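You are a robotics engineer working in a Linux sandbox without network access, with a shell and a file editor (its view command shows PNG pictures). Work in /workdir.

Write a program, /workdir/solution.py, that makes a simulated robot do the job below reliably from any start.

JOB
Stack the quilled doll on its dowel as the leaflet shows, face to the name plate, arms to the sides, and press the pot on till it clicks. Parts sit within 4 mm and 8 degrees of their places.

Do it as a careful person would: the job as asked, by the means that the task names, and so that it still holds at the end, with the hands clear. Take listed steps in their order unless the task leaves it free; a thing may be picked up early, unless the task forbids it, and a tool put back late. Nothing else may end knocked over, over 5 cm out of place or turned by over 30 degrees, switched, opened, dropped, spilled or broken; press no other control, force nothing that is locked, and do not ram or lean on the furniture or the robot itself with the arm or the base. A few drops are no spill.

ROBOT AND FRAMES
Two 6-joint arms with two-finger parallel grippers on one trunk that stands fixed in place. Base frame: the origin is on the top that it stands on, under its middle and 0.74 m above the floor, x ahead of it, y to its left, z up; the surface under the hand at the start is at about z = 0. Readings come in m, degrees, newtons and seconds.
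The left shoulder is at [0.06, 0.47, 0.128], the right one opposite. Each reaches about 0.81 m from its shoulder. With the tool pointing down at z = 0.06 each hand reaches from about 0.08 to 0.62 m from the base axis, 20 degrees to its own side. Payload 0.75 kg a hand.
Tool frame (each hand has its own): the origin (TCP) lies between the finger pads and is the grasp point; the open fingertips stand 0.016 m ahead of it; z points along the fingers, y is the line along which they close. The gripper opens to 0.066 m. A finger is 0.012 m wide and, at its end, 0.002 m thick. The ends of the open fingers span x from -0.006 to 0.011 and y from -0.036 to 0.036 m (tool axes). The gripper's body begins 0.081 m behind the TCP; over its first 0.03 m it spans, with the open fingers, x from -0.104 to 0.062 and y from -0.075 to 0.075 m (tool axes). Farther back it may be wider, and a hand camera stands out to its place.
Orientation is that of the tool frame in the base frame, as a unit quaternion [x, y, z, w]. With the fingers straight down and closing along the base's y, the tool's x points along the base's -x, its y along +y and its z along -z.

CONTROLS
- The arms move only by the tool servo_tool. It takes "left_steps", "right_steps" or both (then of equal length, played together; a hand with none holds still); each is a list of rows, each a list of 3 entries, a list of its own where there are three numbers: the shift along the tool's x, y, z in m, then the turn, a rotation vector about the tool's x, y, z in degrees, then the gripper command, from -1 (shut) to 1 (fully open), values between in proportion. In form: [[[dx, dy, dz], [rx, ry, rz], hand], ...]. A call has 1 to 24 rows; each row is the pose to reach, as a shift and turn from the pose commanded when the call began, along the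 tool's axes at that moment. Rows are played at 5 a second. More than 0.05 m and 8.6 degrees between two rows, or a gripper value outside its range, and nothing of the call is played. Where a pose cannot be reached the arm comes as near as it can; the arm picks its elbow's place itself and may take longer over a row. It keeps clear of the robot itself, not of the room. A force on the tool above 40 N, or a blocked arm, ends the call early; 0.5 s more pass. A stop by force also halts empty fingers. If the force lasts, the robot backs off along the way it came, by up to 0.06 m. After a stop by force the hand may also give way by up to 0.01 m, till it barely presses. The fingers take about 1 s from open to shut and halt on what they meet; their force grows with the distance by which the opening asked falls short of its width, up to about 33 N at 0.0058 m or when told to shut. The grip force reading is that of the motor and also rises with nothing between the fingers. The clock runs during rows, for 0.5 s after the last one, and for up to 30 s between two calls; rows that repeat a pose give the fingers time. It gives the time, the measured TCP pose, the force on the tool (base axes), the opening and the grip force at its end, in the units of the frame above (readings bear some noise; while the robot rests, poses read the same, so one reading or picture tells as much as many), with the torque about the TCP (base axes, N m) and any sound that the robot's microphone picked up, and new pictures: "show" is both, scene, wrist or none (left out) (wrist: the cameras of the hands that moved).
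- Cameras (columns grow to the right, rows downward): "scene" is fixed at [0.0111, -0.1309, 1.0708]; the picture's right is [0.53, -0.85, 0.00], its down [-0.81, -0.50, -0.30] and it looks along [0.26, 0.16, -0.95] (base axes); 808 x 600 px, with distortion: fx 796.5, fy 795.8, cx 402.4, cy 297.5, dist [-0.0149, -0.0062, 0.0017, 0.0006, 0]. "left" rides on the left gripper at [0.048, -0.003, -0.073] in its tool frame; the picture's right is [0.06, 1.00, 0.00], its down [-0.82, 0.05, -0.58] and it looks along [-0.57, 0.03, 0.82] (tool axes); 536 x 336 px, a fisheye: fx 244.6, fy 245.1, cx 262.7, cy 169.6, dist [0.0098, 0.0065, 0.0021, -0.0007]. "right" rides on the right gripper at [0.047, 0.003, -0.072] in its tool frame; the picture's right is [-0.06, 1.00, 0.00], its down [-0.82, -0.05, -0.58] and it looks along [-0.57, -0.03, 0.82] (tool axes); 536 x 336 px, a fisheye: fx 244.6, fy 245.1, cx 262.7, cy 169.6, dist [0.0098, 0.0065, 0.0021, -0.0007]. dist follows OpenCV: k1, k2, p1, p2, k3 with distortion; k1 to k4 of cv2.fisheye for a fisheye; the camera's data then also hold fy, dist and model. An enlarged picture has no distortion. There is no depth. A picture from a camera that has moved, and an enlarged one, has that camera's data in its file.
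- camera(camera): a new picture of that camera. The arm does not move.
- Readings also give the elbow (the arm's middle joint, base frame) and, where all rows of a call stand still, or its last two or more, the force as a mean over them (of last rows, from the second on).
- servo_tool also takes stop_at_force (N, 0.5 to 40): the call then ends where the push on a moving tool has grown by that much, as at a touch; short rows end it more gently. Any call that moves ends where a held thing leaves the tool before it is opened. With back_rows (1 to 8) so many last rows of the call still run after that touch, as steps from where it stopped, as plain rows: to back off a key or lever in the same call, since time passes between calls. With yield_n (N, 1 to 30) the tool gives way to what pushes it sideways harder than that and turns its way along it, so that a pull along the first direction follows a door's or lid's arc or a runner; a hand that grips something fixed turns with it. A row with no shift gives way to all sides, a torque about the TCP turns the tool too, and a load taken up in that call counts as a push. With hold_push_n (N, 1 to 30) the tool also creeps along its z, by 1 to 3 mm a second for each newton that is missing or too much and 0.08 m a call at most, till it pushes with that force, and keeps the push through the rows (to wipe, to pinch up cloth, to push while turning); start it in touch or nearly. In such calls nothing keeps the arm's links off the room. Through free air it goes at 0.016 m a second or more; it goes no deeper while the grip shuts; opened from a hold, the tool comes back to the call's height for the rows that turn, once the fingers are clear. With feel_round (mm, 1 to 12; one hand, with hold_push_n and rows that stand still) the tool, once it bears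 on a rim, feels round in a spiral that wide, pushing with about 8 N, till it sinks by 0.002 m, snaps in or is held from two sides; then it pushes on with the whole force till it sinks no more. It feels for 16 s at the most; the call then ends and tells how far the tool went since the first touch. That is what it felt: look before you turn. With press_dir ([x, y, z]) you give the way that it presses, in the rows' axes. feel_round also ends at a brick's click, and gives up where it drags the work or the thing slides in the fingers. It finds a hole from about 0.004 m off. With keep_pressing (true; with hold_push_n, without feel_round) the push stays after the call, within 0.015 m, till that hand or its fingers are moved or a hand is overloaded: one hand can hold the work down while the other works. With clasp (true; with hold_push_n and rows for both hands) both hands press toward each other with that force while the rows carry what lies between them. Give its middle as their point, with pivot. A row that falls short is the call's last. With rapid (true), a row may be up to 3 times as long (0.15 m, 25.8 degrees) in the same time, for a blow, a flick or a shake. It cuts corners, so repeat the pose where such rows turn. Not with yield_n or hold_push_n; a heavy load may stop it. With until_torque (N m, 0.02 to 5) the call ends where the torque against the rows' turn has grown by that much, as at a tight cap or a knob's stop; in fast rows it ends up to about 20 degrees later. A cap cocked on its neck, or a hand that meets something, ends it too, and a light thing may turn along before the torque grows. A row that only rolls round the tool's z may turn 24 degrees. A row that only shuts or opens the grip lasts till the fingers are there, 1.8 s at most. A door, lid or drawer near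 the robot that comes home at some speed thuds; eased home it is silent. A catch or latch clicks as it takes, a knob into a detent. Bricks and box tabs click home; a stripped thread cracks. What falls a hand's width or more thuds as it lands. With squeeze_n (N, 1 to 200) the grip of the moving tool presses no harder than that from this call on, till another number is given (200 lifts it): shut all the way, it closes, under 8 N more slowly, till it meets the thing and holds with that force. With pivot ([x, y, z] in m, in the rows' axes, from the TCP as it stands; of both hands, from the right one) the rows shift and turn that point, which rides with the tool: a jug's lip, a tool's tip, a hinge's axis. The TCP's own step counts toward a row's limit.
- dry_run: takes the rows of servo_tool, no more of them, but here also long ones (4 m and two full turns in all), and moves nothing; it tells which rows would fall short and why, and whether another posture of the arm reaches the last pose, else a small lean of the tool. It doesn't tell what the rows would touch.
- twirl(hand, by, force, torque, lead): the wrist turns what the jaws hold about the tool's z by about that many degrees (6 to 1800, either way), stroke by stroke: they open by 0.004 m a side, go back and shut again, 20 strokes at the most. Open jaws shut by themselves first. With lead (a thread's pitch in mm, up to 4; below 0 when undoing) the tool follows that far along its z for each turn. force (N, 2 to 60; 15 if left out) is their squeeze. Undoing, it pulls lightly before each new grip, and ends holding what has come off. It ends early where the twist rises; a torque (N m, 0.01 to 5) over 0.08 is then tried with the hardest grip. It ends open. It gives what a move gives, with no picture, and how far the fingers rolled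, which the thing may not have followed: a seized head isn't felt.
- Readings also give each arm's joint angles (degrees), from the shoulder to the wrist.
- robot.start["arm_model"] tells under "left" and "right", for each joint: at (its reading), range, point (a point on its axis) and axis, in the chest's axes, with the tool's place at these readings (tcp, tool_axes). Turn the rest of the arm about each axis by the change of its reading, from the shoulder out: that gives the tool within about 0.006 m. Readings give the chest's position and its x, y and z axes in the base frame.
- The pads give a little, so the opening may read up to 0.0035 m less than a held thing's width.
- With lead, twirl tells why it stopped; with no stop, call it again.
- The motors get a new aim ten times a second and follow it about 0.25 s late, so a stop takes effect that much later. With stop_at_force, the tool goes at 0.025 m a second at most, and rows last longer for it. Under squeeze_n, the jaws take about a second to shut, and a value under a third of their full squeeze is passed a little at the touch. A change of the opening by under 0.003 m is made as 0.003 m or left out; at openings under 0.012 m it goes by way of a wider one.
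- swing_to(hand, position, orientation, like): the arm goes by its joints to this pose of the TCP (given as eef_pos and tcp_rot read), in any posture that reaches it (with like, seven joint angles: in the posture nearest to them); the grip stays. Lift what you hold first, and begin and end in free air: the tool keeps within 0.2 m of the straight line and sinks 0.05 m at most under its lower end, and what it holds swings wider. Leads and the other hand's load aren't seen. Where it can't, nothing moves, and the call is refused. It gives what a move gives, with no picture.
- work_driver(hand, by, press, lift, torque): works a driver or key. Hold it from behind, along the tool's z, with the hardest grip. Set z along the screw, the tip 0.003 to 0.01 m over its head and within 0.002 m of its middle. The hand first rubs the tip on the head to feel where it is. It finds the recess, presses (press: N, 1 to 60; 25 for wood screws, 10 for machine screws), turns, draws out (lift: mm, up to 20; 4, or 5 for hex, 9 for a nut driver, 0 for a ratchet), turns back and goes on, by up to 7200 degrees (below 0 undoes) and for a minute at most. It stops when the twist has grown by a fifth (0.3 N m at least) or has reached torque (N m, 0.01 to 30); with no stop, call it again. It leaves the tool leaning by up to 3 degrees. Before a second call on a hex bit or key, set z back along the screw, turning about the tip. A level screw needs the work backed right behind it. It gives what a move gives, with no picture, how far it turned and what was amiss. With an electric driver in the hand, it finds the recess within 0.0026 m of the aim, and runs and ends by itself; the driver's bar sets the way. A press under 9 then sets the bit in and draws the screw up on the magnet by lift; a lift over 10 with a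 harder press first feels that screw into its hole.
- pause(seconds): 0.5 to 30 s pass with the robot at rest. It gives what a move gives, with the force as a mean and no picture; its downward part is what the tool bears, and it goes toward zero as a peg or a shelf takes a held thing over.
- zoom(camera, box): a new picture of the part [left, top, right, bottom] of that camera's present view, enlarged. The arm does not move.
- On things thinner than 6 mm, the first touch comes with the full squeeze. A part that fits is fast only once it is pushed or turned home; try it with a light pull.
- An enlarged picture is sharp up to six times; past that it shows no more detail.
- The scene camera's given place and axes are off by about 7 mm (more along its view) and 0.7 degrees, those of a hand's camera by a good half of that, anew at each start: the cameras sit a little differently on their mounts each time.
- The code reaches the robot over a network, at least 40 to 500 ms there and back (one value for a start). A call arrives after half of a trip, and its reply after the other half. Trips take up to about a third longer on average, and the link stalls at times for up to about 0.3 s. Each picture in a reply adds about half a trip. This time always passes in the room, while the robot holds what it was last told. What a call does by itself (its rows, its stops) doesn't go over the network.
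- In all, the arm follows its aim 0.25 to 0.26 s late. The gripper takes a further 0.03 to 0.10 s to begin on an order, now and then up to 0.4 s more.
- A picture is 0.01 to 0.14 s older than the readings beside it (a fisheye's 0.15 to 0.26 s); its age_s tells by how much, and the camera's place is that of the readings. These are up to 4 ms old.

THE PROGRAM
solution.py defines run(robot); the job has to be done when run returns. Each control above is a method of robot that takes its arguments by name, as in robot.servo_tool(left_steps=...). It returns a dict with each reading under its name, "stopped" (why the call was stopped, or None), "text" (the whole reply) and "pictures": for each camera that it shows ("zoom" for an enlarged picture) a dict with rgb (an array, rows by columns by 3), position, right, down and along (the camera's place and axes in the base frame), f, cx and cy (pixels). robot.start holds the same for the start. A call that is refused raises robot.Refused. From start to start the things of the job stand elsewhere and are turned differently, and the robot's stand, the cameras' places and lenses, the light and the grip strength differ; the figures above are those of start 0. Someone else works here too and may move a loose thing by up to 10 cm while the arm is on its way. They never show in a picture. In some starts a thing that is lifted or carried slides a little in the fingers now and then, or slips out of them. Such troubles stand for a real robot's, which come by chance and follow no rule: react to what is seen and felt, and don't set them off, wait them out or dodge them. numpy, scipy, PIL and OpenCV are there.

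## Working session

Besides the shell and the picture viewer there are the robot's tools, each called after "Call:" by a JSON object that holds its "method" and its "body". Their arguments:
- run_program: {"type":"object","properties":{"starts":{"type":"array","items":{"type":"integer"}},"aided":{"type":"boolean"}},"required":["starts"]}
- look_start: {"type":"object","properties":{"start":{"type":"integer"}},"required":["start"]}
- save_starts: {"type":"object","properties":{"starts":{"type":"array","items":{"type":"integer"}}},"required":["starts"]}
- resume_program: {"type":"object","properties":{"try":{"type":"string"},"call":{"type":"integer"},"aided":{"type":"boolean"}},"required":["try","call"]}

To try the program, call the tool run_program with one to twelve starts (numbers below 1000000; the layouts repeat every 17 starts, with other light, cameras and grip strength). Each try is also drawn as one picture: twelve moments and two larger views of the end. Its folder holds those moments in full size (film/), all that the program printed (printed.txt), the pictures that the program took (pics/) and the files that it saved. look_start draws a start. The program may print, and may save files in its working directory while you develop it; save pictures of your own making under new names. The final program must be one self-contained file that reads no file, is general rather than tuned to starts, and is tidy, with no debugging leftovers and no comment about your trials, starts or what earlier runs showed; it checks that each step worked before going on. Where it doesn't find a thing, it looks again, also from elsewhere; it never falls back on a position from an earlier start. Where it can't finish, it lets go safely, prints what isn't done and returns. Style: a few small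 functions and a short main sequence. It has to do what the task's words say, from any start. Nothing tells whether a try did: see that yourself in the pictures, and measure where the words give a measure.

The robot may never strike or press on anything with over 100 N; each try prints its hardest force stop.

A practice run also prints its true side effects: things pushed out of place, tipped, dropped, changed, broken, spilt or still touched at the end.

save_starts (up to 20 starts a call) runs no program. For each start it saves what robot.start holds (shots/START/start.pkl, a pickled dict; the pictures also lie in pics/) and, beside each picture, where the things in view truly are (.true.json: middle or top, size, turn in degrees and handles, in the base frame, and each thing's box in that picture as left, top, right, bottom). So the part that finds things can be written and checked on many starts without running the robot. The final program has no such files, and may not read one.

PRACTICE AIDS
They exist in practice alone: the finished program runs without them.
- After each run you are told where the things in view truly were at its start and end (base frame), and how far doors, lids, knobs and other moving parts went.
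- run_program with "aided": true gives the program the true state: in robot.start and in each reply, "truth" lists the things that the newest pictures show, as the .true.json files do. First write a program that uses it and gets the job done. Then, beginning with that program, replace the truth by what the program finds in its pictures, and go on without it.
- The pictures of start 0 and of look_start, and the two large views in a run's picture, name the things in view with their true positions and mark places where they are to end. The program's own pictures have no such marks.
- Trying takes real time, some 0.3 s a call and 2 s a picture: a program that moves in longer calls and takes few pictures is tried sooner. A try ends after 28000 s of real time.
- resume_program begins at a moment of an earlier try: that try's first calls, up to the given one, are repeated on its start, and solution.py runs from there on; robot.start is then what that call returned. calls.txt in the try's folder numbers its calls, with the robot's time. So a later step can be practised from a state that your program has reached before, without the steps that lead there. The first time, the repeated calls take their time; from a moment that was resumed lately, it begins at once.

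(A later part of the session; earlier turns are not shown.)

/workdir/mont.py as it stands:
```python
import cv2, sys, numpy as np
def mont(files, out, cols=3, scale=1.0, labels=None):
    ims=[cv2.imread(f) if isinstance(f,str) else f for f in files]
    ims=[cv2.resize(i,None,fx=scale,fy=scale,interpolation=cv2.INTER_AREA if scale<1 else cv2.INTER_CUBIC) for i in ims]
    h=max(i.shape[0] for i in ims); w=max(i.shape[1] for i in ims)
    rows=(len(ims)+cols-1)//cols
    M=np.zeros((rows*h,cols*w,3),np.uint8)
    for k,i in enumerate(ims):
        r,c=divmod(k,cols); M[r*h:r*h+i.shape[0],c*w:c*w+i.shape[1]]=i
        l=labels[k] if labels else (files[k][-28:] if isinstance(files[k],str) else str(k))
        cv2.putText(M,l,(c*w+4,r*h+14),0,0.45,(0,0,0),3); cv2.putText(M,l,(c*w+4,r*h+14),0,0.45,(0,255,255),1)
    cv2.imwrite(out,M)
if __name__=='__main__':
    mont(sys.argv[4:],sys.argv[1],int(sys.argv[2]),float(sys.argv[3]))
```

Call:
{"method": "run_program", "body": {"starts": [217,220,221,222,225,226,227,228], "aided": false}}

```text
start 217: the program ran to its end; ended at 1045 s after 747 calls; force stops 0; side effects: none; picture: runs/042_start217/film.png
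truly, at the start (base frame, m): doll stand middle [0.264, -0.066, 0.09], turned -82.0 degrees; skirt coil middle [0.192, 0.282, 0.005], turned -4.0 degrees; skirt coil middle [0.225, 0.062, 0.013], turned -90.0 degrees; skirt coil middle [0.324, 0.261, 0.005], turned 151.0 degrees; skirt coil middle [0.077, 0.1, 0.005], turned -131.0 degrees; skirt coil middle [0.285, 0.175, 0.013], turned 71.0 degrees; skirt coil middle [0.226, 0.179, 0.013], turned 35.0 degrees; belt coil middle [0.256, -0.182, 0.013], turned -150.0 degrees; bodice coil middle [0.282, -0.419, 0.01], turned -161.0 degrees; pair of arms middle [0.389, -0.257, 0.026], turned -176.0 degrees; necklace coil middle [0.192, -0.428, 0.005], turned -31.0 degrees; doll head middle [0.352, -0.313, 0.021], turned -169.0 degrees; head pad coil middle [0.335, -0.199, 0.013], turned 166.0 degrees; water pot middle [0.29, -0.26, 0.024], turned -90.0 degrees; board of skirt coils middle [0.29, 0.11, 0.004], turned -90.0 degrees; board of doll parts middle [0.29, -0.26, 0.004], turned -90.0 degrees
truly, at the end (base frame, m): doll stand middle [0.266, -0.071, 0.09], turned -82.0 degrees; skirt coil middle [0.267, -0.071, 0.029], turned -103.0 degrees; skirt coil middle [0.266, -0.072, 0.039], turned 113.0 degrees; skirt coil middle [0.267, -0.071, 0.049], turned -119.0 degrees; skirt coil middle [0.267, -0.071, 0.059], turned 25.0 degrees; skirt coil middle [0.267, -0.071, 0.069], turned 22.0 degrees; skirt coil middle [0.266, -0.071, 0.078], turned 162.0 degrees; belt coil middle [0.266, -0.071, 0.088], turned 9.0 degrees; bodice coil middle [0.266, -0.071, 0.103], turned 117.0 degrees; pair of arms middle [0.266, -0.071, 0.131], turned 97.0 degrees; necklace coil middle [0.266, -0.071, 0.128], turned -132.0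 degrees; doll head middle [0.27, -0.07, 0.145], turned -83.0 degrees; head pad coil middle [0.267, -0.071, 0.163], turned 154.0 degrees; water pot middle [0.266, -0.071, 0.184], turned -163.0 degrees; board of doll parts middle [0.29, -0.261, 0.004], turned -90.0 degrees; board of skirt coils middle [0.29, 0.111, 0.004], turned -90.0 degrees

start 220: the program ran to its end; ended at 1162 s after 684 calls; force stops 0; side effects: none; picture: runs/042_start220/film.png
truly, at the start (base frame, m): doll stand middle [0.291, -0.072, 0.09], turned -90.0 degrees; skirt coil middle [0.358, 0.074, 0.013], turned -73.0 degrees; skirt coil middle [0.263, 0.041, 0.013], turned 49.0 degrees; skirt coil middle [0.448, 0.015, 0.011], turned -125.0 degrees; skirt coil middle [0.429, -0.113, 0.005], turned 174.0 degrees; skirt coil middle [0.36, 0.232, 0.005], turned -64.0 degrees; skirt coil middle [0.208, 0.16, 0.005], turned 62.0 degrees; belt coil middle [0.286, -0.226, 0.013], turned -88.0 degrees; bodice coil middle [0.321, -0.334, 0.018], turned 35.0 degrees; pair of arms middle [0.474, -0.277, 0.022], turned -103.0 degrees; necklace coil middle [0.421, -0.277, 0.013], turned -178.0 degrees; doll head middle [0.414, -0.369, 0.021], turned 80.0 degrees; head pad coil middle [0.239, -0.439, 0.005], turned 104.0 degrees; water pot middle [0.358, -0.284, 0.024], turned -88.0 degrees; board of doll parts middle [0.358, -0.284, 0.004], turned -88.0 degrees
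truly, at the end (base frame, m): doll stand middle [0.289, -0.077, 0.09], turned -90.0 degrees; skirt coil middle [0.289, -0.077, 0.029], turned -102.0 degrees; skirt coil middle [0.289, -0.077, 0.039], turned 148.0 degrees; skirt coil middle [0.289, -0.077, 0.049], turned -154.0 degrees; skirt coil middle [0.289, -0.077, 0.059], turned 64.0 degrees; skirt coil middle [0.289, -0.077, 0.069], turned -53.0 degrees; skirt coil middle [0.289, -0.077, 0.078], turned -66.0 degrees; belt coil middle [0.289, -0.077, 0.088], turned -56.0 degrees; bodice coil middle [0.289, -0.077, 0.103], turned -63.0 degrees; pair of arms middle [0.289, -0.077, 0.131], turned -90.0 degrees; necklace coil middle [0.289, -0.077, 0.128], turned 162.0 degrees; doll head middle [0.293, -0.077, 0.145], turned -89.0 degrees; head pad coil middle [0.289, -0.077, 0.163], turned -76.0 degrees; water pot middle [0.289, -0.077, 0.184], turned 3.0 degrees; board of doll parts middle [0.358, -0.284, 0.004], turned -88.0 degrees; board of skirt coils middle [0.349, 0.111, 0.004], turned -86.0 degrees

start 221: the program ran to its end; ended at 1125 s after 774 calls; force stops 0; side effects: none; picture: runs/042_start221/film.png
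truly, at the start (base frame, m): doll stand middle [0.25, -0.075, 0.09], turned -90.0 degrees; skirt coil middle [0.277, 0.177, 0.013], turned 3.0 degrees; skirt coil middle [0.267, 0.021, 0.013], turned -13.0 degrees; skirt coil middle [0.085, 0.126, 0.005], turned -112.0 degrees; skirt coil middle [0.386, 0.066, 0.013], turned 19.0 degrees; skirt coil middle [0.314, -0.161, 0.012], turned 163.0 degrees; skirt coil middle [0.255, 0.253, 0.005], turned -90.0 degrees; belt coil middle [0.22, -0.2, 0.013], turned -90.0 degrees; bodice coil middle [0.399, -0.381, 0.013], turned 18.0 degrees; pair of arms middle [0.444, -0.25, 0.018], turned 101.0 degrees; necklace coil middle [0.394, -0.058, 0.005], turned 96.0 degrees; doll head middle [0.352, -0.418, 0.013], turned 143.0 degrees; head pad coil middle [0.415, -0.132, 0.005], turned 172.0 degrees; water pot middle [0.29, -0.26, 0.024], turned -90.0 degrees; board of doll parts middle [0.29, -0.26, 0.004], turned -90.0 degrees; board of skirt coils middle [0.29, 0.11, 0.004], turned -90.0 degrees
truly, at the end (base frame, m): doll stand middle [0.183, -0.055, 0.09], turned -90.0 degrees; skirt coil middle [0.183, -0.055, 0.029], turned 13.0 degrees; skirt coil middle [0.183, -0.055, 0.039], turned 6.0 degrees; skirt coil middle [0.183, -0.055, 0.049], turned 129.0 degrees; skirt coil middle [0.183, -0.055, 0.059], turned -11.0 degrees; skirt coil middle [0.183, -0.055, 0.069], turned -179.0 degrees; skirt coil middle [0.183, -0.055, 0.078], turned 93.0 degrees; belt coil middle [0.183, -0.055, 0.088], turned 75.0 degrees; bodice coil middle [0.183, -0.055, 0.103], turned -177.0 degrees; pair of arms middle [0.183, -0.055, 0.131], turned 89.0 degrees; necklace coil middle [0.183, -0.055, 0.128], turned -172.0 degrees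; doll head middle [0.187, -0.055, 0.145], turned -90.0 degrees; head pad coil middle [0.183, -0.056, 0.163], turned -42.0 degrees; water pot middle [0.183, -0.055, 0.184], turned 131.0 degrees; board of doll parts middle [0.29, -0.26, 0.004], turned -90.0 degrees; board of skirt coils middle [0.29, 0.11, 0.004], turned -90.0 degrees

start 222: the program ran to its end; ended at 1282 s after 736 calls; force stops 0; side effects: none; picture: runs/042_start222/film.png
truly, at the start (base frame, m): doll stand middle [0.2, -0.075, 0.09], turned -90.0 degrees; skirt coil middle [0.152, 0.266, 0.005], turned -127.0 degrees; skirt coil middle [0.162, 0.085, 0.013], turned 61.0 degrees; skirt coil middle [0.322, 0.075, 0.013], turned -143.0 degrees; skirt coil middle [0.234, 0.253, 0.005], turned 154.0 degrees; skirt coil middle [0.073, 0.088, 0.005], turned -97.0 degrees; skirt coil middle [0.152, 0.171, 0.013], turned -156.0 degrees; belt coil middle [0.161, -0.153, 0.005], turned 159.0 degrees; bodice coil middle [0.316, -0.124, 0.01], turned -180.0 degrees; pair of arms middle [0.419, -0.338, 0.018], turned 69.0 degrees; necklace coil middle [0.221, -0.317, 0.013], turned -153.0 degrees; doll head middle [0.254, -0.451, 0.013], turned -24.0 degrees; head pad coil middle [0.325, 0.0, 0.005], turned -61.0 degrees; water pot middle [0.259, -0.279, 0.024], turned -89.0 degrees; board of doll parts middle [0.259, -0.279, 0.004], turned -89.0 degrees; board of skirt coils middle [0.24, 0.11, 0.004], turned -90.0 degrees
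truly, at the end (base frame, m): doll stand middle [0.2, -0.075, 0.09], turned -90.0 degrees; skirt coil middle [0.201, -0.076, 0.029], turned 42.0 degrees; skirt coil middle [0.2, -0.076, 0.039], turned -49.0 degrees; skirt coil middle [0.2, -0.076, 0.049], turned -118.0 degrees; skirt coil middle [0.201, -0.075, 0.059], turned -168.0 degrees; skirt coil middle [0.201, -0.075, 0.069], turned -57.0 degrees; skirt coil middle [0.201, -0.076, 0.078], turned 56.0 degrees; belt coil middle [0.2, -0.075, 0.088], turned -74.0 degrees; bodice coil middle [0.2, -0.076, 0.103], turned -168.0 degrees; pair of arms middle [0.2, -0.075, 0.131], turned 90.0 degrees; necklace coil middle [0.201, -0.076, 0.128], turned -43.0 degrees; doll head middle [0.204, -0.075, 0.145], turned -90.0 degrees; head pad coil middle [0.2, -0.075, 0.163], turned 39.0 degrees; water pot middle [0.2, -0.075, 0.184], turned 72.0 degrees; board of doll parts middle [0.259, -0.279, 0.004], turned -89.0 degrees; board of skirt coils middle [0.24, 0.11, 0.004], turned -90.0 degrees

start 225: the program ran to its end; ended at 1066 s after 655 calls; force stops 0; side effects: none; picture: runs/042_start225/film.png
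truly, at the start (base frame, m): doll stand middle [0.188, -0.028, 0.09], turned -93.0 degrees; skirt coil middle [0.301, 0.163, 0.013], turned 28.0 degrees; skirt coil middle [0.128, 0.099, 0.011], turned 28.0 degrees; skirt coil middle [0.307, -0.1, 0.01], turned -3.0 degrees; skirt coil middle [0.324, 0.013, 0.005], turned -116.0 degrees; skirt coil middle [0.186, 0.299, 0.005], turned -16.0 degrees; skirt coil middle [0.265, 0.091, 0.013], turned -12.0 degrees; belt coil middle [0.227, -0.109, 0.01], turned -65.0 degrees; bodice coil middle [0.18, -0.209, 0.018], turned -118.0 degrees; pair of arms middle [0.41, -0.177, 0.018], turned -21.0 degrees; necklace coil middle [0.291, -0.177, 0.013], turned 50.0 degrees; doll head middle [0.296, -0.351, 0.013], turned -89.0 degrees; head pad coil middle [0.298, -0.3, 0.013], turned -155.0 degrees; water pot middle [0.24, -0.21, 0.024], turned -90.0 degrees; doll leaflet middle [0.481, 0.108, 0.133], turned -91.0 degrees; board of doll parts middle [0.24, -0.21, 0.004], turned -90.0 degrees
truly, at the end (base frame, m): doll stand middle [0.188, -0.027, 0.09], turned -93.0 degrees; skirt coil middle [0.188, -0.027, 0.029], turned -4.0 degrees; skirt coil middle [0.188, -0.028, 0.039], turned 56.0 degrees; skirt coil middle [0.188, -0.028, 0.049], turned 56.0 degrees; skirt coil middle [0.188, -0.028, 0.059], turned -126.0 degrees; skirt coil middle [0.188, -0.028, 0.069], turned 39.0 degrees; skirt coil middle [0.188, -0.028, 0.078], turned -155.0 degrees; belt coil middle [0.188, -0.028, 0.088], turned -33.0 degrees; bodice coil middle [0.188, -0.028, 0.103], turned 70.0 degrees; pair of arms middle [0.188, -0.028, 0.131], turned 87.0 degrees; necklace coil middle [0.188, -0.028, 0.128], turned -3.0 degrees; doll head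 middle [0.192, -0.028, 0.145], turned -94.0 degrees; head pad coil middle [0.188, -0.028, 0.163], turned 51.0 degrees; water pot middle [0.188, -0.027, 0.184], turned -154.0 degrees; board of doll parts middle [0.239, -0.211, 0.004], turned -90.0 degrees; board of skirt coils middle [0.24, 0.16, 0.004], turned -90.0 degrees

start 226: the program ran to its end; ended at 1312 s after 774 calls; force stops 0; side effects: none; picture: runs/042_start226/film.png
truly, at the start (base frame, m): doll stand middle [0.287, -0.027, 0.09], turned -102.0 degrees; skirt coil middle [0.423, 0.205, 0.013], turned 59.0 degrees; skirt coil middle [0.169, 0.124, 0.005], turned -161.0 degrees; skirt coil middle [0.421, 0.299, 0.005], turned -12.0 degrees; skirt coil middle [0.285, 0.176, 0.013], turned 76.0 degrees; skirt coil middle [0.39, 0.009, 0.005], turned -143.0 degrees; skirt coil middle [0.319, 0.31, 0.005], turned -79.0 degrees; belt coil middle [0.295, -0.146, 0.013], turned 38.0 degrees; bodice coil middle [0.282, -0.257, 0.018], turned 134.0 degrees; pair of arms middle [0.421, -0.263, 0.026], turned 93.0 degrees; necklace coil middle [0.481, -0.178, 0.005], turned 132.0 degrees; doll head middle [0.385, 0.079, 0.021], turned 33.0 degrees; head pad coil middle [0.343, -0.122, 0.013], turned 146.0 degrees; water pot middle [0.34, -0.21, 0.024], turned -90.0 degrees; board of skirt coils middle [0.34, 0.16, 0.004], turned -90.0 degrees; board of doll parts middle [0.34, -0.21, 0.004], turned -90.0 degrees
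truly, at the end (base frame, m): doll stand middle [0.292, -0.029, 0.09], turned -101.0 degrees; skirt coil middle [0.292, -0.029, 0.029], turned 147.0 degrees; skirt coil middle [0.292, -0.028, 0.039], turned -173.0 degrees; skirt coil middle [0.292, -0.028, 0.049], turned 76.0 degrees; skirt coil middle [0.292, -0.028, 0.059], turned 45.0 degrees; skirt coil middle [0.292, -0.028, 0.069], turned 117.0 degrees; skirt coil middle [0.292, -0.028, 0.078], turned 33.0 degrees; belt coil middle [0.292, -0.028, 0.088], turned 59.0 degrees; bodice coil middle [0.292, -0.028, 0.103], turned -67.0 degrees; pair of arms middle [0.292, -0.028, 0.131], turned 77.0 degrees; necklace coil middle [0.292, -0.028, 0.128], turned -111.0 degrees; doll head middle [0.296, -0.029, 0.145], turned -100.0 degrees; head pad coil middle [0.292, -0.029, 0.163], turned 37.0 degrees; water pot middle [0.292, -0.029, 0.184], turned 149.0 degrees; board of doll parts middle [0.34, -0.21, 0.004], turned -90.0 degrees; board of skirt coils middle [0.34, 0.16, 0.004], turned -90.0 degrees

start 227: the program ran to its end; ended at 1080 s after 683 calls; force stops 0; side effects: none; picture: runs/042_start227/film.png
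truly, at the start (base frame, m): doll stand middle [0.125, -0.011, 0.09], turned -100.0 degrees; skirt coil middle [0.236, 0.337, 0.005], turned 20.0 degrees; skirt coil middle [0.13, 0.093, 0.013], turned 8.0 degrees; skirt coil middle [0.259, 0.046, 0.009], turned 53.0 degrees; skirt coil middle [0.037, 0.197, 0.005], turned -149.0 degrees; skirt coil middle [0.163, 0.218, 0.013], turned -53.0 degrees; skirt coil middle [0.156, 0.313, 0.005], turned -56.0 degrees; belt coil middle [0.144, -0.128, 0.013], turned -169.0 degrees; bodice coil middle [0.157, -0.262, 0.018], turned -10.0 degrees; pair of arms middle [0.398, -0.281, 0.018], turned -81.0 degrees; necklace coil middle [0.283, -0.156, 0.013], turned -93.0 degrees; doll head middle [0.269, -0.087, 0.013], turned 131.0 degrees; head pad coil middle [0.163, -0.356, 0.005], turned 29.0 degrees; water pot middle [0.203, -0.219, 0.024], turned -93.0 degrees; doll leaflet middle [0.421, 0.125, 0.133], turned -86.0 degrees; board of doll parts middle [0.203, -0.219, 0.004], turned -93.0 degrees
truly, at the end (base frame, m): doll stand middle [0.123, -0.016, 0.09], turned -99.0 degrees; skirt coil middle [0.123, -0.016, 0.029], turned 2.0 degrees; skirt coil middle [0.123, -0.016, 0.039], turned 22.0 degrees; skirt coil middle [0.123, -0.016, 0.049], turned 13.0 degrees; skirt coil middle [0.123, -0.016, 0.059], turned 23.0 degrees; skirt coil middle [0.123, -0.016, 0.069], turned 118.0 degrees; skirt coil middle [0.123, -0.016, 0.078], turned 110.0 degrees; belt coil middle [0.123, -0.016, 0.088], turned 0.0 degrees; bodice coil middle [0.123, -0.016, 0.103], turned -76.0 degrees; pair of arms middle [0.123, -0.016, 0.131], turned -98.0 degrees; necklace coil middle [0.122, -0.016, 0.128], turned -33.0 degrees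; doll head middle [0.126, -0.017, 0.145], turned -100.0 degrees; head pad coil middle [0.123, -0.016, 0.163], turned -63.0 degrees; water pot middle [0.123, -0.016, 0.184], turned 177.0 degrees; board of doll parts middle [0.203, -0.219, 0.004], turned -93.0 degrees; board of skirt coils middle [0.19, 0.159, 0.004], turned -90.0 degrees

start 228: the program ran to its end; ended at 1226 s after 740 calls; force stops 0; side effects: none; picture: runs/042_start228/film.png
truly, at the start (base frame, m): doll stand middle [0.25, -0.025, 0.09], turned -90.0 degrees; skirt coil middle [0.365, 0.128, 0.013], turned -176.0 degrees; skirt coil middle [0.28, 0.07, 0.013], turned 95.0 degrees; skirt coil middle [0.235, 0.207, 0.013], turned 6.0 degrees; skirt coil middle [0.126, 0.168, 0.005], turned 170.0 degrees; skirt coil middle [0.38, 0.022, 0.005], turned 23.0 degrees; skirt coil middle [0.169, 0.243, 0.005], turned 167.0 degrees; belt coil middle [0.189, -0.104, 0.005], turned 87.0 degrees; bodice coil middle [0.37, -0.1, 0.018], turned 10.0 degrees; pair of arms middle [0.461, -0.131, 0.018], turned -159.0 degrees; necklace coil middle [0.272, -0.364, 0.005], turned -144.0 degrees; doll head middle [0.401, -0.365, 0.013], turned -58.0 degrees; head pad coil middle [0.426, -0.236, 0.008], turned 175.0 degrees; water pot middle [0.309, -0.195, 0.024], turned -89.0 degrees; board of skirt coils middle [0.29, 0.16, 0.004], turned -90.0 degrees; board of doll parts middle [0.309, -0.195, 0.004], turned -89.0 degrees
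truly, at the end (base frame, m): doll stand middle [0.25, -0.025, 0.09], turned -90.0 degrees; skirt coil middle [0.251, -0.024, 0.029], turned -117.0 degrees; skirt coil middle [0.251, -0.025, 0.039], turned -15.0 degrees; skirt coil middle [0.25, -0.025, 0.049], turned 26.0 degrees; skirt coil middle [0.251, -0.025, 0.059], turned 41.0 degrees; skirt coil middle [0.25, -0.025, 0.069], turned 2.0 degrees; skirt coil middle [0.25, -0.025, 0.078], turned 35.0 degrees; belt coil middle [0.25, -0.025, 0.088], turned 100.0 degrees; bodice coil middle [0.251, -0.025, 0.103], turned 20.0 degrees; pair of arms middle [0.25, -0.025, 0.131], turned -91.0 degrees; necklace coil middle [0.25, -0.025, 0.128], turned 149.0 degrees; doll head middle [0.254, -0.025, 0.145], turned -91.0 degrees; head pad coil middle [0.25, -0.024, 0.163], turned -165.0 degrees; water pot middle [0.25, -0.025, 0.184], turned 132.0 degrees; board of doll parts middle [0.31, -0.2, 0.004], turned -88.0 degrees; board of skirt coils middle [0.29, 0.16, 0.004], turned -90.0 degrees
```

```bash
cd /workdir; f=""; for s in 217 220 221 222 225 226 227 228; do f="$f $(ls runs/042_start$s/pics/*zoom.png | sort -V | tail -18 | head -1)"; done; python mont.py v/a.png 4 0.7 $f; cmp solution.py dev/final_v7.py && echo same
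```

```text
same
```

View /workdir/v/a.png

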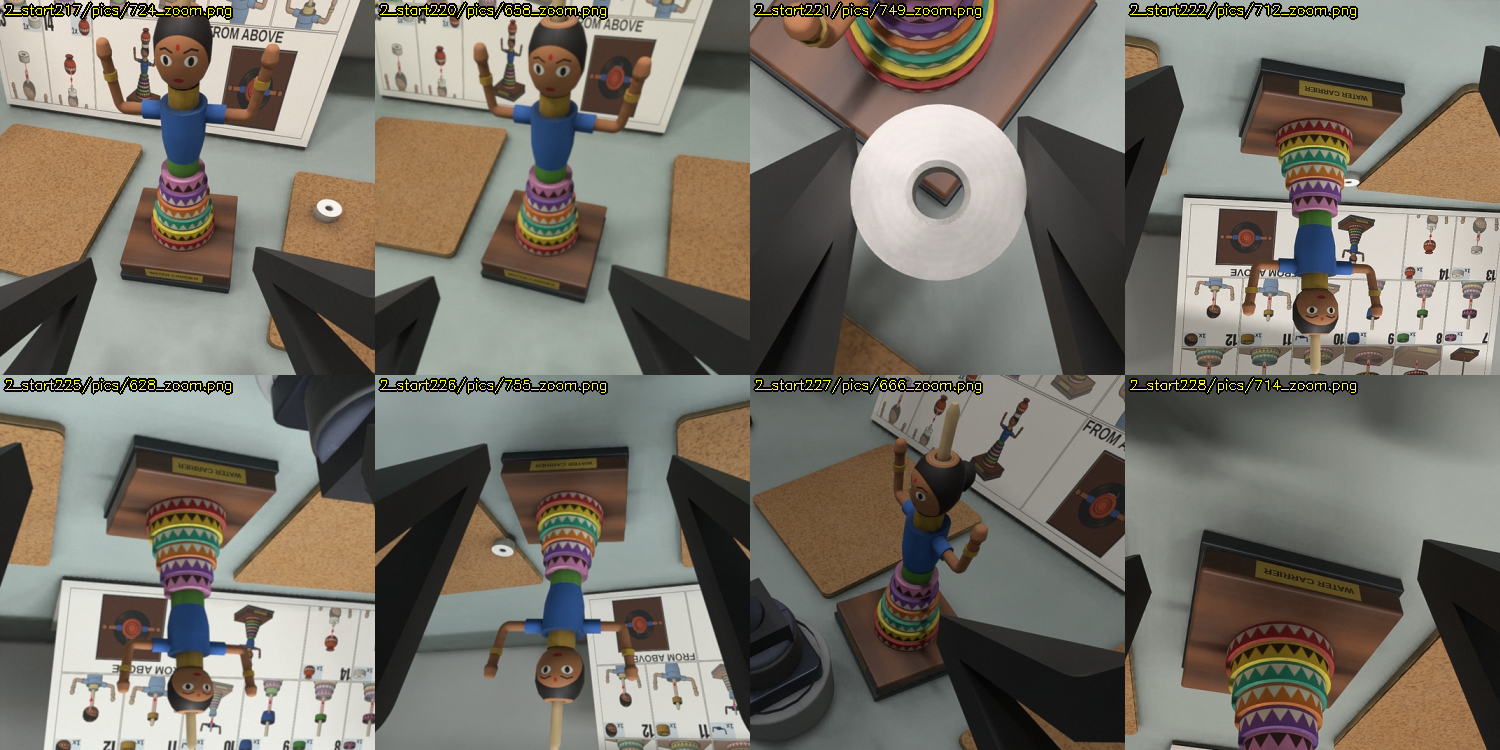

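Call:
{"method": "run_program", "body": {"starts": [223,229,230,232,233,235,236], "aided": false}}

```text
start 223: the program ran to its end; ended at 1146 s after 675 calls; force stops 0; side effects: none; picture: runs/043_start223/film.png
truly, at the start (base frame, m): doll stand middle [0.285, -0.045, 0.09], turned -86.0 degrees; skirt coil middle [0.407, 0.273, 0.013], turned 88.0 degrees; skirt coil middle [0.323, 0.086, 0.013], turned 154.0 degrees; skirt coil middle [0.408, 0.153, 0.013], turned -18.0 degrees; skirt coil middle [0.43, 0.039, 0.005], turned 129.0 degrees; skirt coil middle [0.243, 0.245, 0.013], turned -3.0 degrees; skirt coil middle [0.446, -0.073, 0.005], turned 140.0 degrees; belt coil middle [0.133, 0.074, 0.005], turned 156.0 degrees; bodice coil middle [0.371, -0.103, 0.014], turned -104.0 degrees; pair of arms middle [0.434, -0.177, 0.026], turned 94.0 degrees; necklace coil middle [0.543, -0.232, 0.005], turned -173.0 degrees; doll head middle [0.547, -0.172, 0.013], turned 99.0 degrees; head pad coil middle [0.293, -0.228, 0.013], turned 149.0 degrees; water pot middle [0.34, -0.21, 0.024], turned -90.0 degrees; board of doll parts middle [0.34, -0.21, 0.004], turned -90.0 degrees; board of skirt coils middle [0.344, 0.173, 0.004], turned -83.0 degrees
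truly, at the end (base frame, m): doll stand middle [0.285, -0.05, 0.09], turned -86.0 degrees; skirt coil middle [0.285, -0.051, 0.029], turned 161.0 degrees; skirt coil middle [0.285, -0.051, 0.039], turned 118.0 degrees; skirt coil middle [0.285, -0.051, 0.049], turned -35.0 degrees; skirt coil middle [0.284, -0.051, 0.059], turned 103.0 degrees; skirt coil middle [0.284, -0.051, 0.069], turned 111.0 degrees; skirt coil middle [0.284, -0.051, 0.078], turned 109.0 degrees; belt coil middle [0.285, -0.051, 0.088], turned -127.0 degrees; bodice coil middle [0.284, -0.051, 0.103], turned -107.0 degrees; pair of arms middle [0.285, -0.051, 0.131], turned 93.0 degrees; necklace coil middle [0.284, -0.05, 0.128], turned -176.0 degrees; doll head middle [0.289, -0.051, 0.145], turned -85.0 degrees; head pad coil middle [0.285, -0.051, 0.163], turned -157.0 degrees; water pot middle [0.285, -0.05, 0.184], turned 135.0 degrees; board of doll parts middle [0.342, -0.21, 0.004], turned -90.0 degrees; board of skirt coils middle [0.344, 0.173, 0.004], turned -83.0 degrees

start 229: the program ran to its end; ended at 1201 s after 716 calls; force stops 0; side effects: none; picture: runs/043_start229/film.png
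truly, at the start (base frame, m): doll stand middle [0.23, -0.018, 0.09], turned -100.0 degrees; skirt coil middle [0.305, 0.21, 0.013], turned -90.0 degrees; skirt coil middle [0.157, 0.122, 0.013], turned -32.0 degrees; skirt coil middle [0.348, 0.044, 0.009], turned -100.0 degrees; skirt coil middle [0.119, 0.197, 0.009], turned 116.0 degrees; skirt coil middle [0.261, 0.338, 0.005], turned 176.0 degrees; skirt coil middle [0.19, 0.328, 0.005], turned 83.0 degrees; belt coil middle [0.209, -0.117, 0.013], turned 154.0 degrees; bodice coil middle [0.347, -0.287, 0.018], turned 123.0 degrees; pair of arms middle [0.342, -0.146, 0.026], turned -72.0 degrees; necklace coil middle [0.285, -0.365, 0.005], turned 176.0 degrees; doll head middle [0.349, -0.041, 0.013], turned 115.0 degrees; head pad coil middle [0.236, -0.279, 0.013], turned -51.0 degrees; water pot middle [0.254, -0.203, 0.024], turned -87.0 degrees; doll leaflet middle [0.506, 0.097, 0.133], turned -91.0 degrees; board of doll parts middle [0.254, -0.203, 0.004], turned -87.0 degrees
truly, at the end (base frame, m): doll stand middle [0.23, -0.022, 0.09], turned -100.0 degrees; skirt coil middle [0.23, -0.023, 0.029], turned 0.0 degrees; skirt coil middle [0.229, -0.022, 0.039], turned -159.0 degrees; skirt coil middle [0.23, -0.023, 0.049], turned -108.0 degrees; skirt coil middle [0.23, -0.023, 0.059], turned -160.0 degrees; skirt coil middle [0.23, -0.023, 0.069], turned -160.0 degrees; skirt coil middle [0.23, -0.023, 0.078], turned 149.0 degrees; belt coil middle [0.23, -0.023, 0.088], turned -59.0 degrees; bodice coil middle [0.23, -0.023, 0.103], turned 112.0 degrees; pair of arms middle [0.23, -0.023, 0.131], turned 81.0 degrees; necklace coil middle [0.23, -0.023, 0.128], turned 76.0 degrees;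 doll head middle [0.234, -0.023, 0.145], turned -97.0 degrees; head pad coil middle [0.23, -0.022, 0.163], turned -95.0 degrees; water pot middle [0.23, -0.022, 0.184], turned -148.0 degrees; board of doll parts middle [0.255, -0.202, 0.004], turned -87.0 degrees; board of skirt coils middle [0.24, 0.16, 0.004], turned -90.0 degrees
Setback: no hand can get at the pair of arms.

start 230: the program ran to its end; ended at 1118 s after 666 calls; force stops 0; side effects: none; picture: runs/043_start230/film.png
truly, at the start (base frame, m): doll stand middle [0.191, -0.005, 0.09], turned -89.0 degrees; skirt coil middle [0.27, 0.319, 0.005], turned 169.0 degrees; skirt coil middle [0.142, 0.108, 0.013], turned 123.0 degrees; skirt coil middle [0.339, 0.008, 0.005], turned -87.0 degrees; skirt coil middle [0.009, 0.144, 0.005], turned 129.0 degrees; skirt coil middle [0.187, 0.338, 0.005], turned -151.0 degrees; skirt coil middle [0.284, 0.188, 0.013], turned 17.0 degrees; belt coil middle [0.086, -0.121, 0.005], turned 160.0 degrees; bodice coil middle [0.29, -0.059, 0.01], turned 116.0 degrees; pair of arms middle [0.307, -0.193, 0.026], turned 71.0 degrees; necklace coil middle [0.239, -0.143, 0.013], turned 157.0 degrees; doll head middle [0.489, -0.132, 0.013], turned -63.0 degrees; head pad coil middle [0.213, -0.304, 0.013], turned -101.0 degrees; water pot middle [0.24, -0.21, 0.024], turned -90.0 degrees; doll leaflet middle [0.485, 0.122, 0.133], turned -90.0 degrees; board of skirt coils middle [0.24, 0.16, 0.004], turned -90.0 degrees
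truly, at the end (base frame, m): doll stand middle [0.192, -0.005, 0.09], turned -89.0 degrees; skirt coil middle [0.192, -0.005, 0.029], turned 129.0 degrees; skirt coil middle [0.192, -0.005, 0.039], turned 26.0 degrees; skirt coil middle [0.192, -0.005, 0.049], turned 26.0 degrees; skirt coil middle [0.191, -0.005, 0.059], turned -20.0 degrees; skirt coil middle [0.192, -0.004, 0.069], turned -92.0 degrees; skirt coil middle [0.191, -0.005, 0.078], turned -148.0 degrees; belt coil middle [0.192, -0.004, 0.088], turned 102.0 degrees; bodice coil middle [0.192, -0.005, 0.103], turned 117.0 degrees; pair of arms middle [0.192, -0.004, 0.131], turned -89.0 degrees; necklace coil middle [0.192, -0.005, 0.128], turned 91.0 degrees; doll head middle [0.196, -0.004, 0.145], turned -89.0 degrees; head pad coil middle [0.192, -0.005, 0.163], turned 85.0 degrees; water pot middle [0.192, -0.005, 0.184], turned -149.0 degrees; board of doll parts middle [0.24, -0.21, 0.004], turned -90.0 degrees; board of skirt coils middle [0.24, 0.16, 0.004], turned -90.0 degrees
Setback: the red skirt coil is not in view.

start 232: the program ran to its end; ended at 1124 s after 674 calls; force stops 0; side effects: none; picture: runs/043_start232/film.png
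truly, at the start (base frame, m): doll stand middle [0.277, -0.025, 0.09], turned -89.0 degrees; skirt coil middle [0.392, 0.006, 0.005], turned 168.0 degrees; skirt coil middle [0.311, 0.102, 0.013], turned -114.0 degrees; skirt coil middle [0.336, 0.304, 0.005], turned -61.0 degrees; skirt coil middle [0.155, 0.137, 0.005], turned -133.0 degrees; skirt coil middle [0.185, 0.255, 0.005], turned 42.0 degrees; skirt coil middle [0.425, 0.174, 0.013], turned -58.0 degrees; belt coil middle [0.294, -0.138, 0.013], turned -159.0 degrees; bodice coil middle [0.47, -0.28, 0.013], turned 100.0 degrees; pair of arms middle [0.539, -0.217, 0.018], turned -113.0 degrees; necklace coil middle [0.416, -0.205, 0.013], turned 142.0 degrees; doll head middle [0.319, -0.346, 0.013], turned -175.0 degrees; head pad coil middle [0.418, -0.124, 0.013], turned -62.0 degrees; water pot middle [0.34, -0.21, 0.024], turned -90.0 degrees; board of skirt coils middle [0.34, 0.16, 0.004], turned -90.0 degrees; board of doll parts middle [0.34, -0.21, 0.004], turned -90.0 degrees
truly, at the end (base frame, m): doll stand middle [0.277, -0.026, 0.09], turned -89.0 degrees; skirt coil middle [0.277, -0.026, 0.029], turned -159.0 degrees; skirt coil middle [0.276, -0.026, 0.039], turned 121.0 degrees; skirt coil middle [0.276, -0.026, 0.049], turned -56.0 degrees; skirt coil middle [0.276, -0.026, 0.059], turned 102.0 degrees; skirt coil middle [0.277, -0.026, 0.069], turned -135.0 degrees; skirt coil middle [0.277, -0.026, 0.078], turned 153.0 degrees; belt coil middle [0.277, -0.026, 0.088], turned 71.0 degrees; bodice coil middle [0.277, -0.025, 0.103], turned -109.0 degrees; pair of arms middle [0.277, -0.026, 0.131], turned -89.0 degrees; necklace coil middle [0.277, -0.026, 0.128], turned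 127.0 degrees; doll head middle [0.281, -0.026, 0.145], turned -89.0 degrees; head pad coil middle [0.277, -0.026, 0.163], turned -161.0 degrees; water pot middle [0.277, -0.026, 0.184], turned 153.0 degrees; board of doll parts middle [0.342, -0.208, 0.004], turned -90.0 degrees; board of skirt coils middle [0.34, 0.16, 0.004], turned -90.0 degrees

start 233: the program ran to its end; ended at 1207 s after 677 calls; force stops 0; side effects: none; picture: runs/043_start233/film.png
truly, at the start (base frame, m): doll stand middle [0.187, -0.045, 0.09], turned -93.0 degrees; skirt coil middle [0.06, 0.168, 0.005], turned -118.0 degrees; skirt coil middle [0.131, 0.067, 0.01], turned 40.0 degrees; skirt coil middle [0.258, 0.318, 0.005], turned -13.0 degrees; skirt coil middle [0.062, 0.278, 0.005], turned 123.0 degrees; skirt coil middle [0.308, -0.069, 0.005], turned -57.0 degrees; skirt coil middle [0.302, 0.119, 0.013], turned 22.0 degrees; belt coil middle [0.209, -0.165, 0.013], turned 109.0 degrees; bodice coil middle [0.329, -0.13, 0.018], turned -83.0 degrees; pair of arms middle [0.345, -0.318, 0.022], turned 144.0 degrees; necklace coil middle [0.129, -0.353, 0.005], turned -57.0 degrees; doll head middle [0.35, -0.001, 0.013], turned 84.0 degrees; head pad coil middle [0.443, -0.158, 0.005], turned -84.0 degrees; water pot middle [0.24, -0.21, 0.024], turned -90.0 degrees; doll leaflet middle [0.493, 0.114, 0.133], turned -90.0 degrees; board of skirt coils middle [0.259, 0.141, 0.004], turned -94.0 degrees
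truly, at the end (base frame, m): doll stand middle [0.187, -0.052, 0.09], turned -93.0 degrees; skirt coil middle [0.187, -0.052, 0.029], turned 94.0 degrees; skirt coil middle [0.187, -0.052, 0.039], turned 86.0 degrees; skirt coil middle [0.187, -0.052, 0.049], turned 3.0 degrees; skirt coil middle [0.187, -0.052, 0.059], turned -68.0 degrees; skirt coil middle [0.187, -0.052, 0.069], turned -26.0 degrees; skirt coil middle [0.187, -0.052, 0.078], turned -122.0 degrees; belt coil middle [0.187, -0.052, 0.088], turned -97.0 degrees; bodice coil middle [0.187, -0.052, 0.103], turned -67.0 degrees; pair of arms middle [0.187, -0.052, 0.131], turned -92.0 degrees; necklace coil middle [0.187, -0.052, 0.128], turned -151.0 degrees; doll head middle [0.191, -0.052, 0.145], turned -92.0 degrees; head pad coil middle [0.187, -0.052, 0.163], turned -48.0 degrees; water pot middle [0.187, -0.052, 0.184], turned -163.0 degrees; board of doll parts middle [0.24, -0.209, 0.004], turned -90.0 degrees; board of skirt coils middle [0.259, 0.141, 0.004], turned -94.0 degrees

start 235: the program ran to its end; ended at 1272 s after 707 calls; force stops 0; side effects: none; picture: runs/043_start235/film.png
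truly, at the start (base frame, m): doll stand middle [0.176, -0.037, 0.09], turned -91.0 degrees; skirt coil middle [0.319, 0.169, 0.013], turned 16.0 degrees; skirt coil middle [0.124, 0.077, 0.013], turned -57.0 degrees; skirt coil middle [0.337, 0.284, 0.005], turned -59.0 degrees; skirt coil middle [0.286, -0.058, 0.005], turned 99.0 degrees; skirt coil middle [0.243, 0.106, 0.013], turned -5.0 degrees; skirt coil middle [0.128, 0.186, 0.013], turned 15.0 degrees; belt coil middle [0.228, -0.152, 0.013], turned -28.0 degrees; bodice coil middle [0.417, -0.248, 0.01], turned 132.0 degrees; pair of arms middle [0.309, 0.028, 0.019], turned -29.0 degrees; necklace coil middle [0.376, -0.186, 0.005], turned -88.0 degrees; doll head middle [0.206, -0.339, 0.013], turned 108.0 degrees; head pad coil middle [0.343, -0.298, 0.013], turned -154.0 degrees; water pot middle [0.24, -0.21, 0.024], turned -90.0 degrees; doll leaflet middle [0.503, 0.083, 0.133], turned -94.0 degrees; board of skirt coils middle [0.223, 0.142, 0.004], turned -90.0 degrees
truly, at the end (base frame, m): doll stand middle [0.123, -0.051, 0.09], turned -91.0 degrees; skirt coil middle [0.123, -0.051, 0.029], turned -34.0 degrees; skirt coil middle [0.123, -0.051, 0.039], turned -35.0 degrees; skirt coil middle [0.123, -0.051, 0.049], turned -78.0 degrees; skirt coil middle [0.123, -0.051, 0.059], turned 80.0 degrees; skirt coil middle [0.122, -0.05, 0.069], turned -154.0 degrees; skirt coil middle [0.123, -0.05, 0.078], turned -147.0 degrees; belt coil middle [0.123, -0.05, 0.088], turned -59.0 degrees; bodice coil middle [0.123, -0.05, 0.103], turned 172.0 degrees; pair of arms middle [0.123, -0.05, 0.131], turned -92.0 degrees; necklace coil middle [0.123, -0.05, 0.128], turned 160.0 degrees;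 doll head middle [0.127, -0.05, 0.145], turned -92.0 degrees; head pad coil middle [0.123, -0.05, 0.163], turned 160.0 degrees; water pot middle [0.123, -0.051, 0.184], turned 129.0 degrees; board of doll parts middle [0.24, -0.21, 0.004], turned -90.0 degrees; board of skirt coils middle [0.224, 0.142, 0.004], turned -90.0 degrees
Setback: the head needs another grip.

start 236: the program ran to its end; ended at 1091 s after 685 calls; force stops 0; side effects: none; picture: runs/043_start236/film.png
truly, at the start (base frame, m): doll stand middle [0.206, -0.039, 0.09], turned -97.0 degrees; skirt coil middle [0.328, 0.196, 0.013], turned 62.0 degrees; skirt coil middle [0.188, 0.121, 0.013], turned 149.0 degrees; skirt coil middle [0.32, 0.021, 0.005], turned -172.0 degrees; skirt coil middle [0.222, 0.344, 0.005], turned -56.0 degrees; skirt coil middle [0.073, 0.19, 0.005], turned 44.0 degrees; skirt coil middle [0.315, 0.123, 0.013], turned -106.0 degrees; belt coil middle [0.192, -0.184, 0.013], turned -180.0 degrees; bodice coil middle [0.327, -0.07, 0.01], turned 58.0 degrees; pair of arms middle [0.195, -0.34, 0.021], turned -82.0 degrees; necklace coil middle [0.285, -0.261, 0.013], turned -78.0 degrees; doll head middle [0.24, -0.143, 0.021], turned 172.0 degrees; head pad coil middle [0.36, -0.261, 0.009], turned -180.0 degrees; water pot middle [0.246, -0.218, 0.024], turned -88.0 degrees; doll leaflet middle [0.502, 0.114, 0.133], turned -88.0 degrees; board of doll parts middle [0.246, -0.218, 0.004], turned -88.0 degrees
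truly, at the end (base frame, m): doll stand middle [0.137, 0.017, 0.09], turned -100.0 degrees; skirt coil middle [0.137, 0.017, 0.029], turned 29.0 degrees; skirt coil middle [0.137, 0.017, 0.039], turned 3.0 degrees; skirt coil middle [0.137, 0.017, 0.049], turned -141.0 degrees; skirt coil middle [0.137, 0.017, 0.059], turned -30.0 degrees; skirt coil middle [0.137, 0.017, 0.069], turned -137.0 degrees; skirt coil middle [0.137, 0.017, 0.078], turned 96.0 degrees; belt coil middle [0.137, 0.017, 0.088], turned -21.0 degrees; bodice coil middle [0.137, 0.017, 0.103], turned -156.0 degrees; pair of arms middle [0.137, 0.017, 0.131], turned 80.0 degrees; necklace coil middle [0.137, 0.017, 0.128], turned -136.0 degrees; doll head middle [0.141, 0.016, 0.145], turned -100.0 degrees; head pad coil middle [0.137, 0.017, 0.163], turned -51.0 degrees; water pot middle [0.137, 0.017, 0.184], turned 99.0 degrees; board of doll parts middle [0.245, -0.218, 0.004], turned -88.0 degrees; board of skirt coils middle [0.238, 0.173, 0.004], turned -92.0 degrees
```

```bash
cd /workdir; f="$(ls runs/042_start221/pics/*zoom.png | sort -V | tail -24 | head -1) $(ls runs/042_start228/pics/*zoom.png | sort -V | tail -19 | head -1)"; for s in 223 229 230 232 233 235 236; do f="$f $(ls runs/043_start$s/pics/*zoom.png | sort -V | tail -18 | head -1)"; done; python mont.py v/a.png 5 0.58 $f; cmp solution.py dev/final_v7.py && cmp solution.py runs/043_start236/solution.py && echo same; grep -cE "open\(|pickle|truth|imwrite" solution.py
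```

```text
same
0
```

View /workdir/v/a.png

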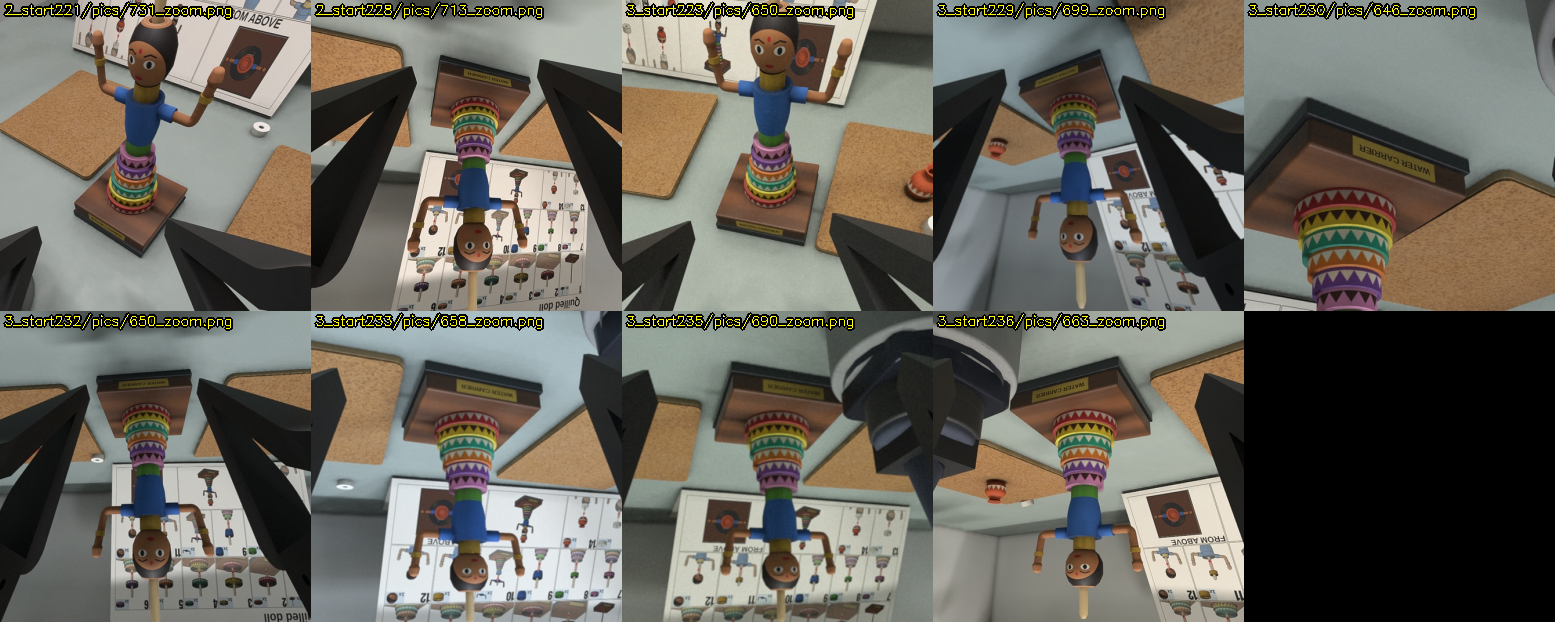

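View /workdir/runs/043_start236/film.png

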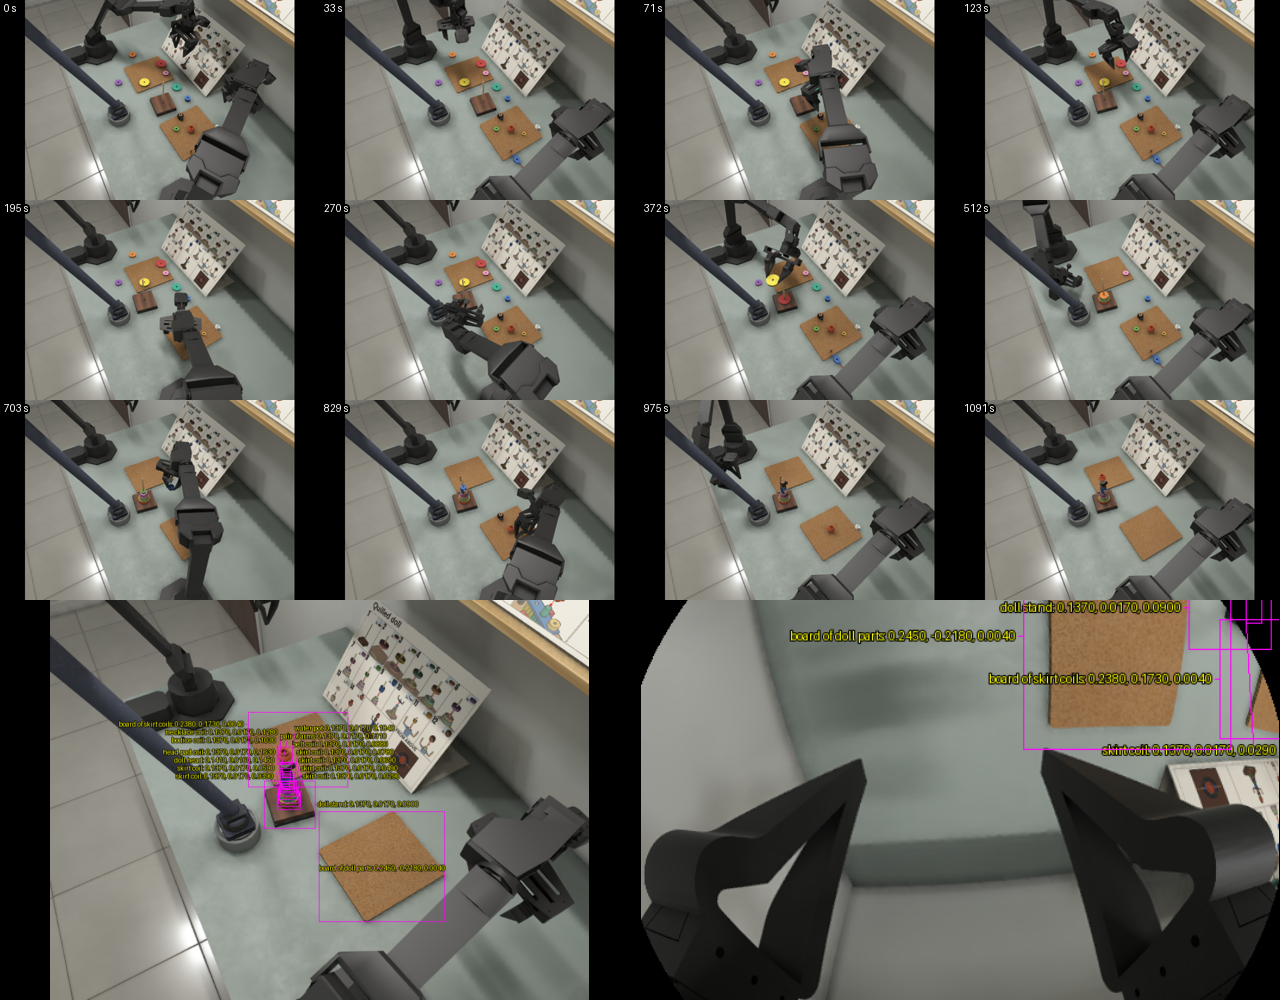

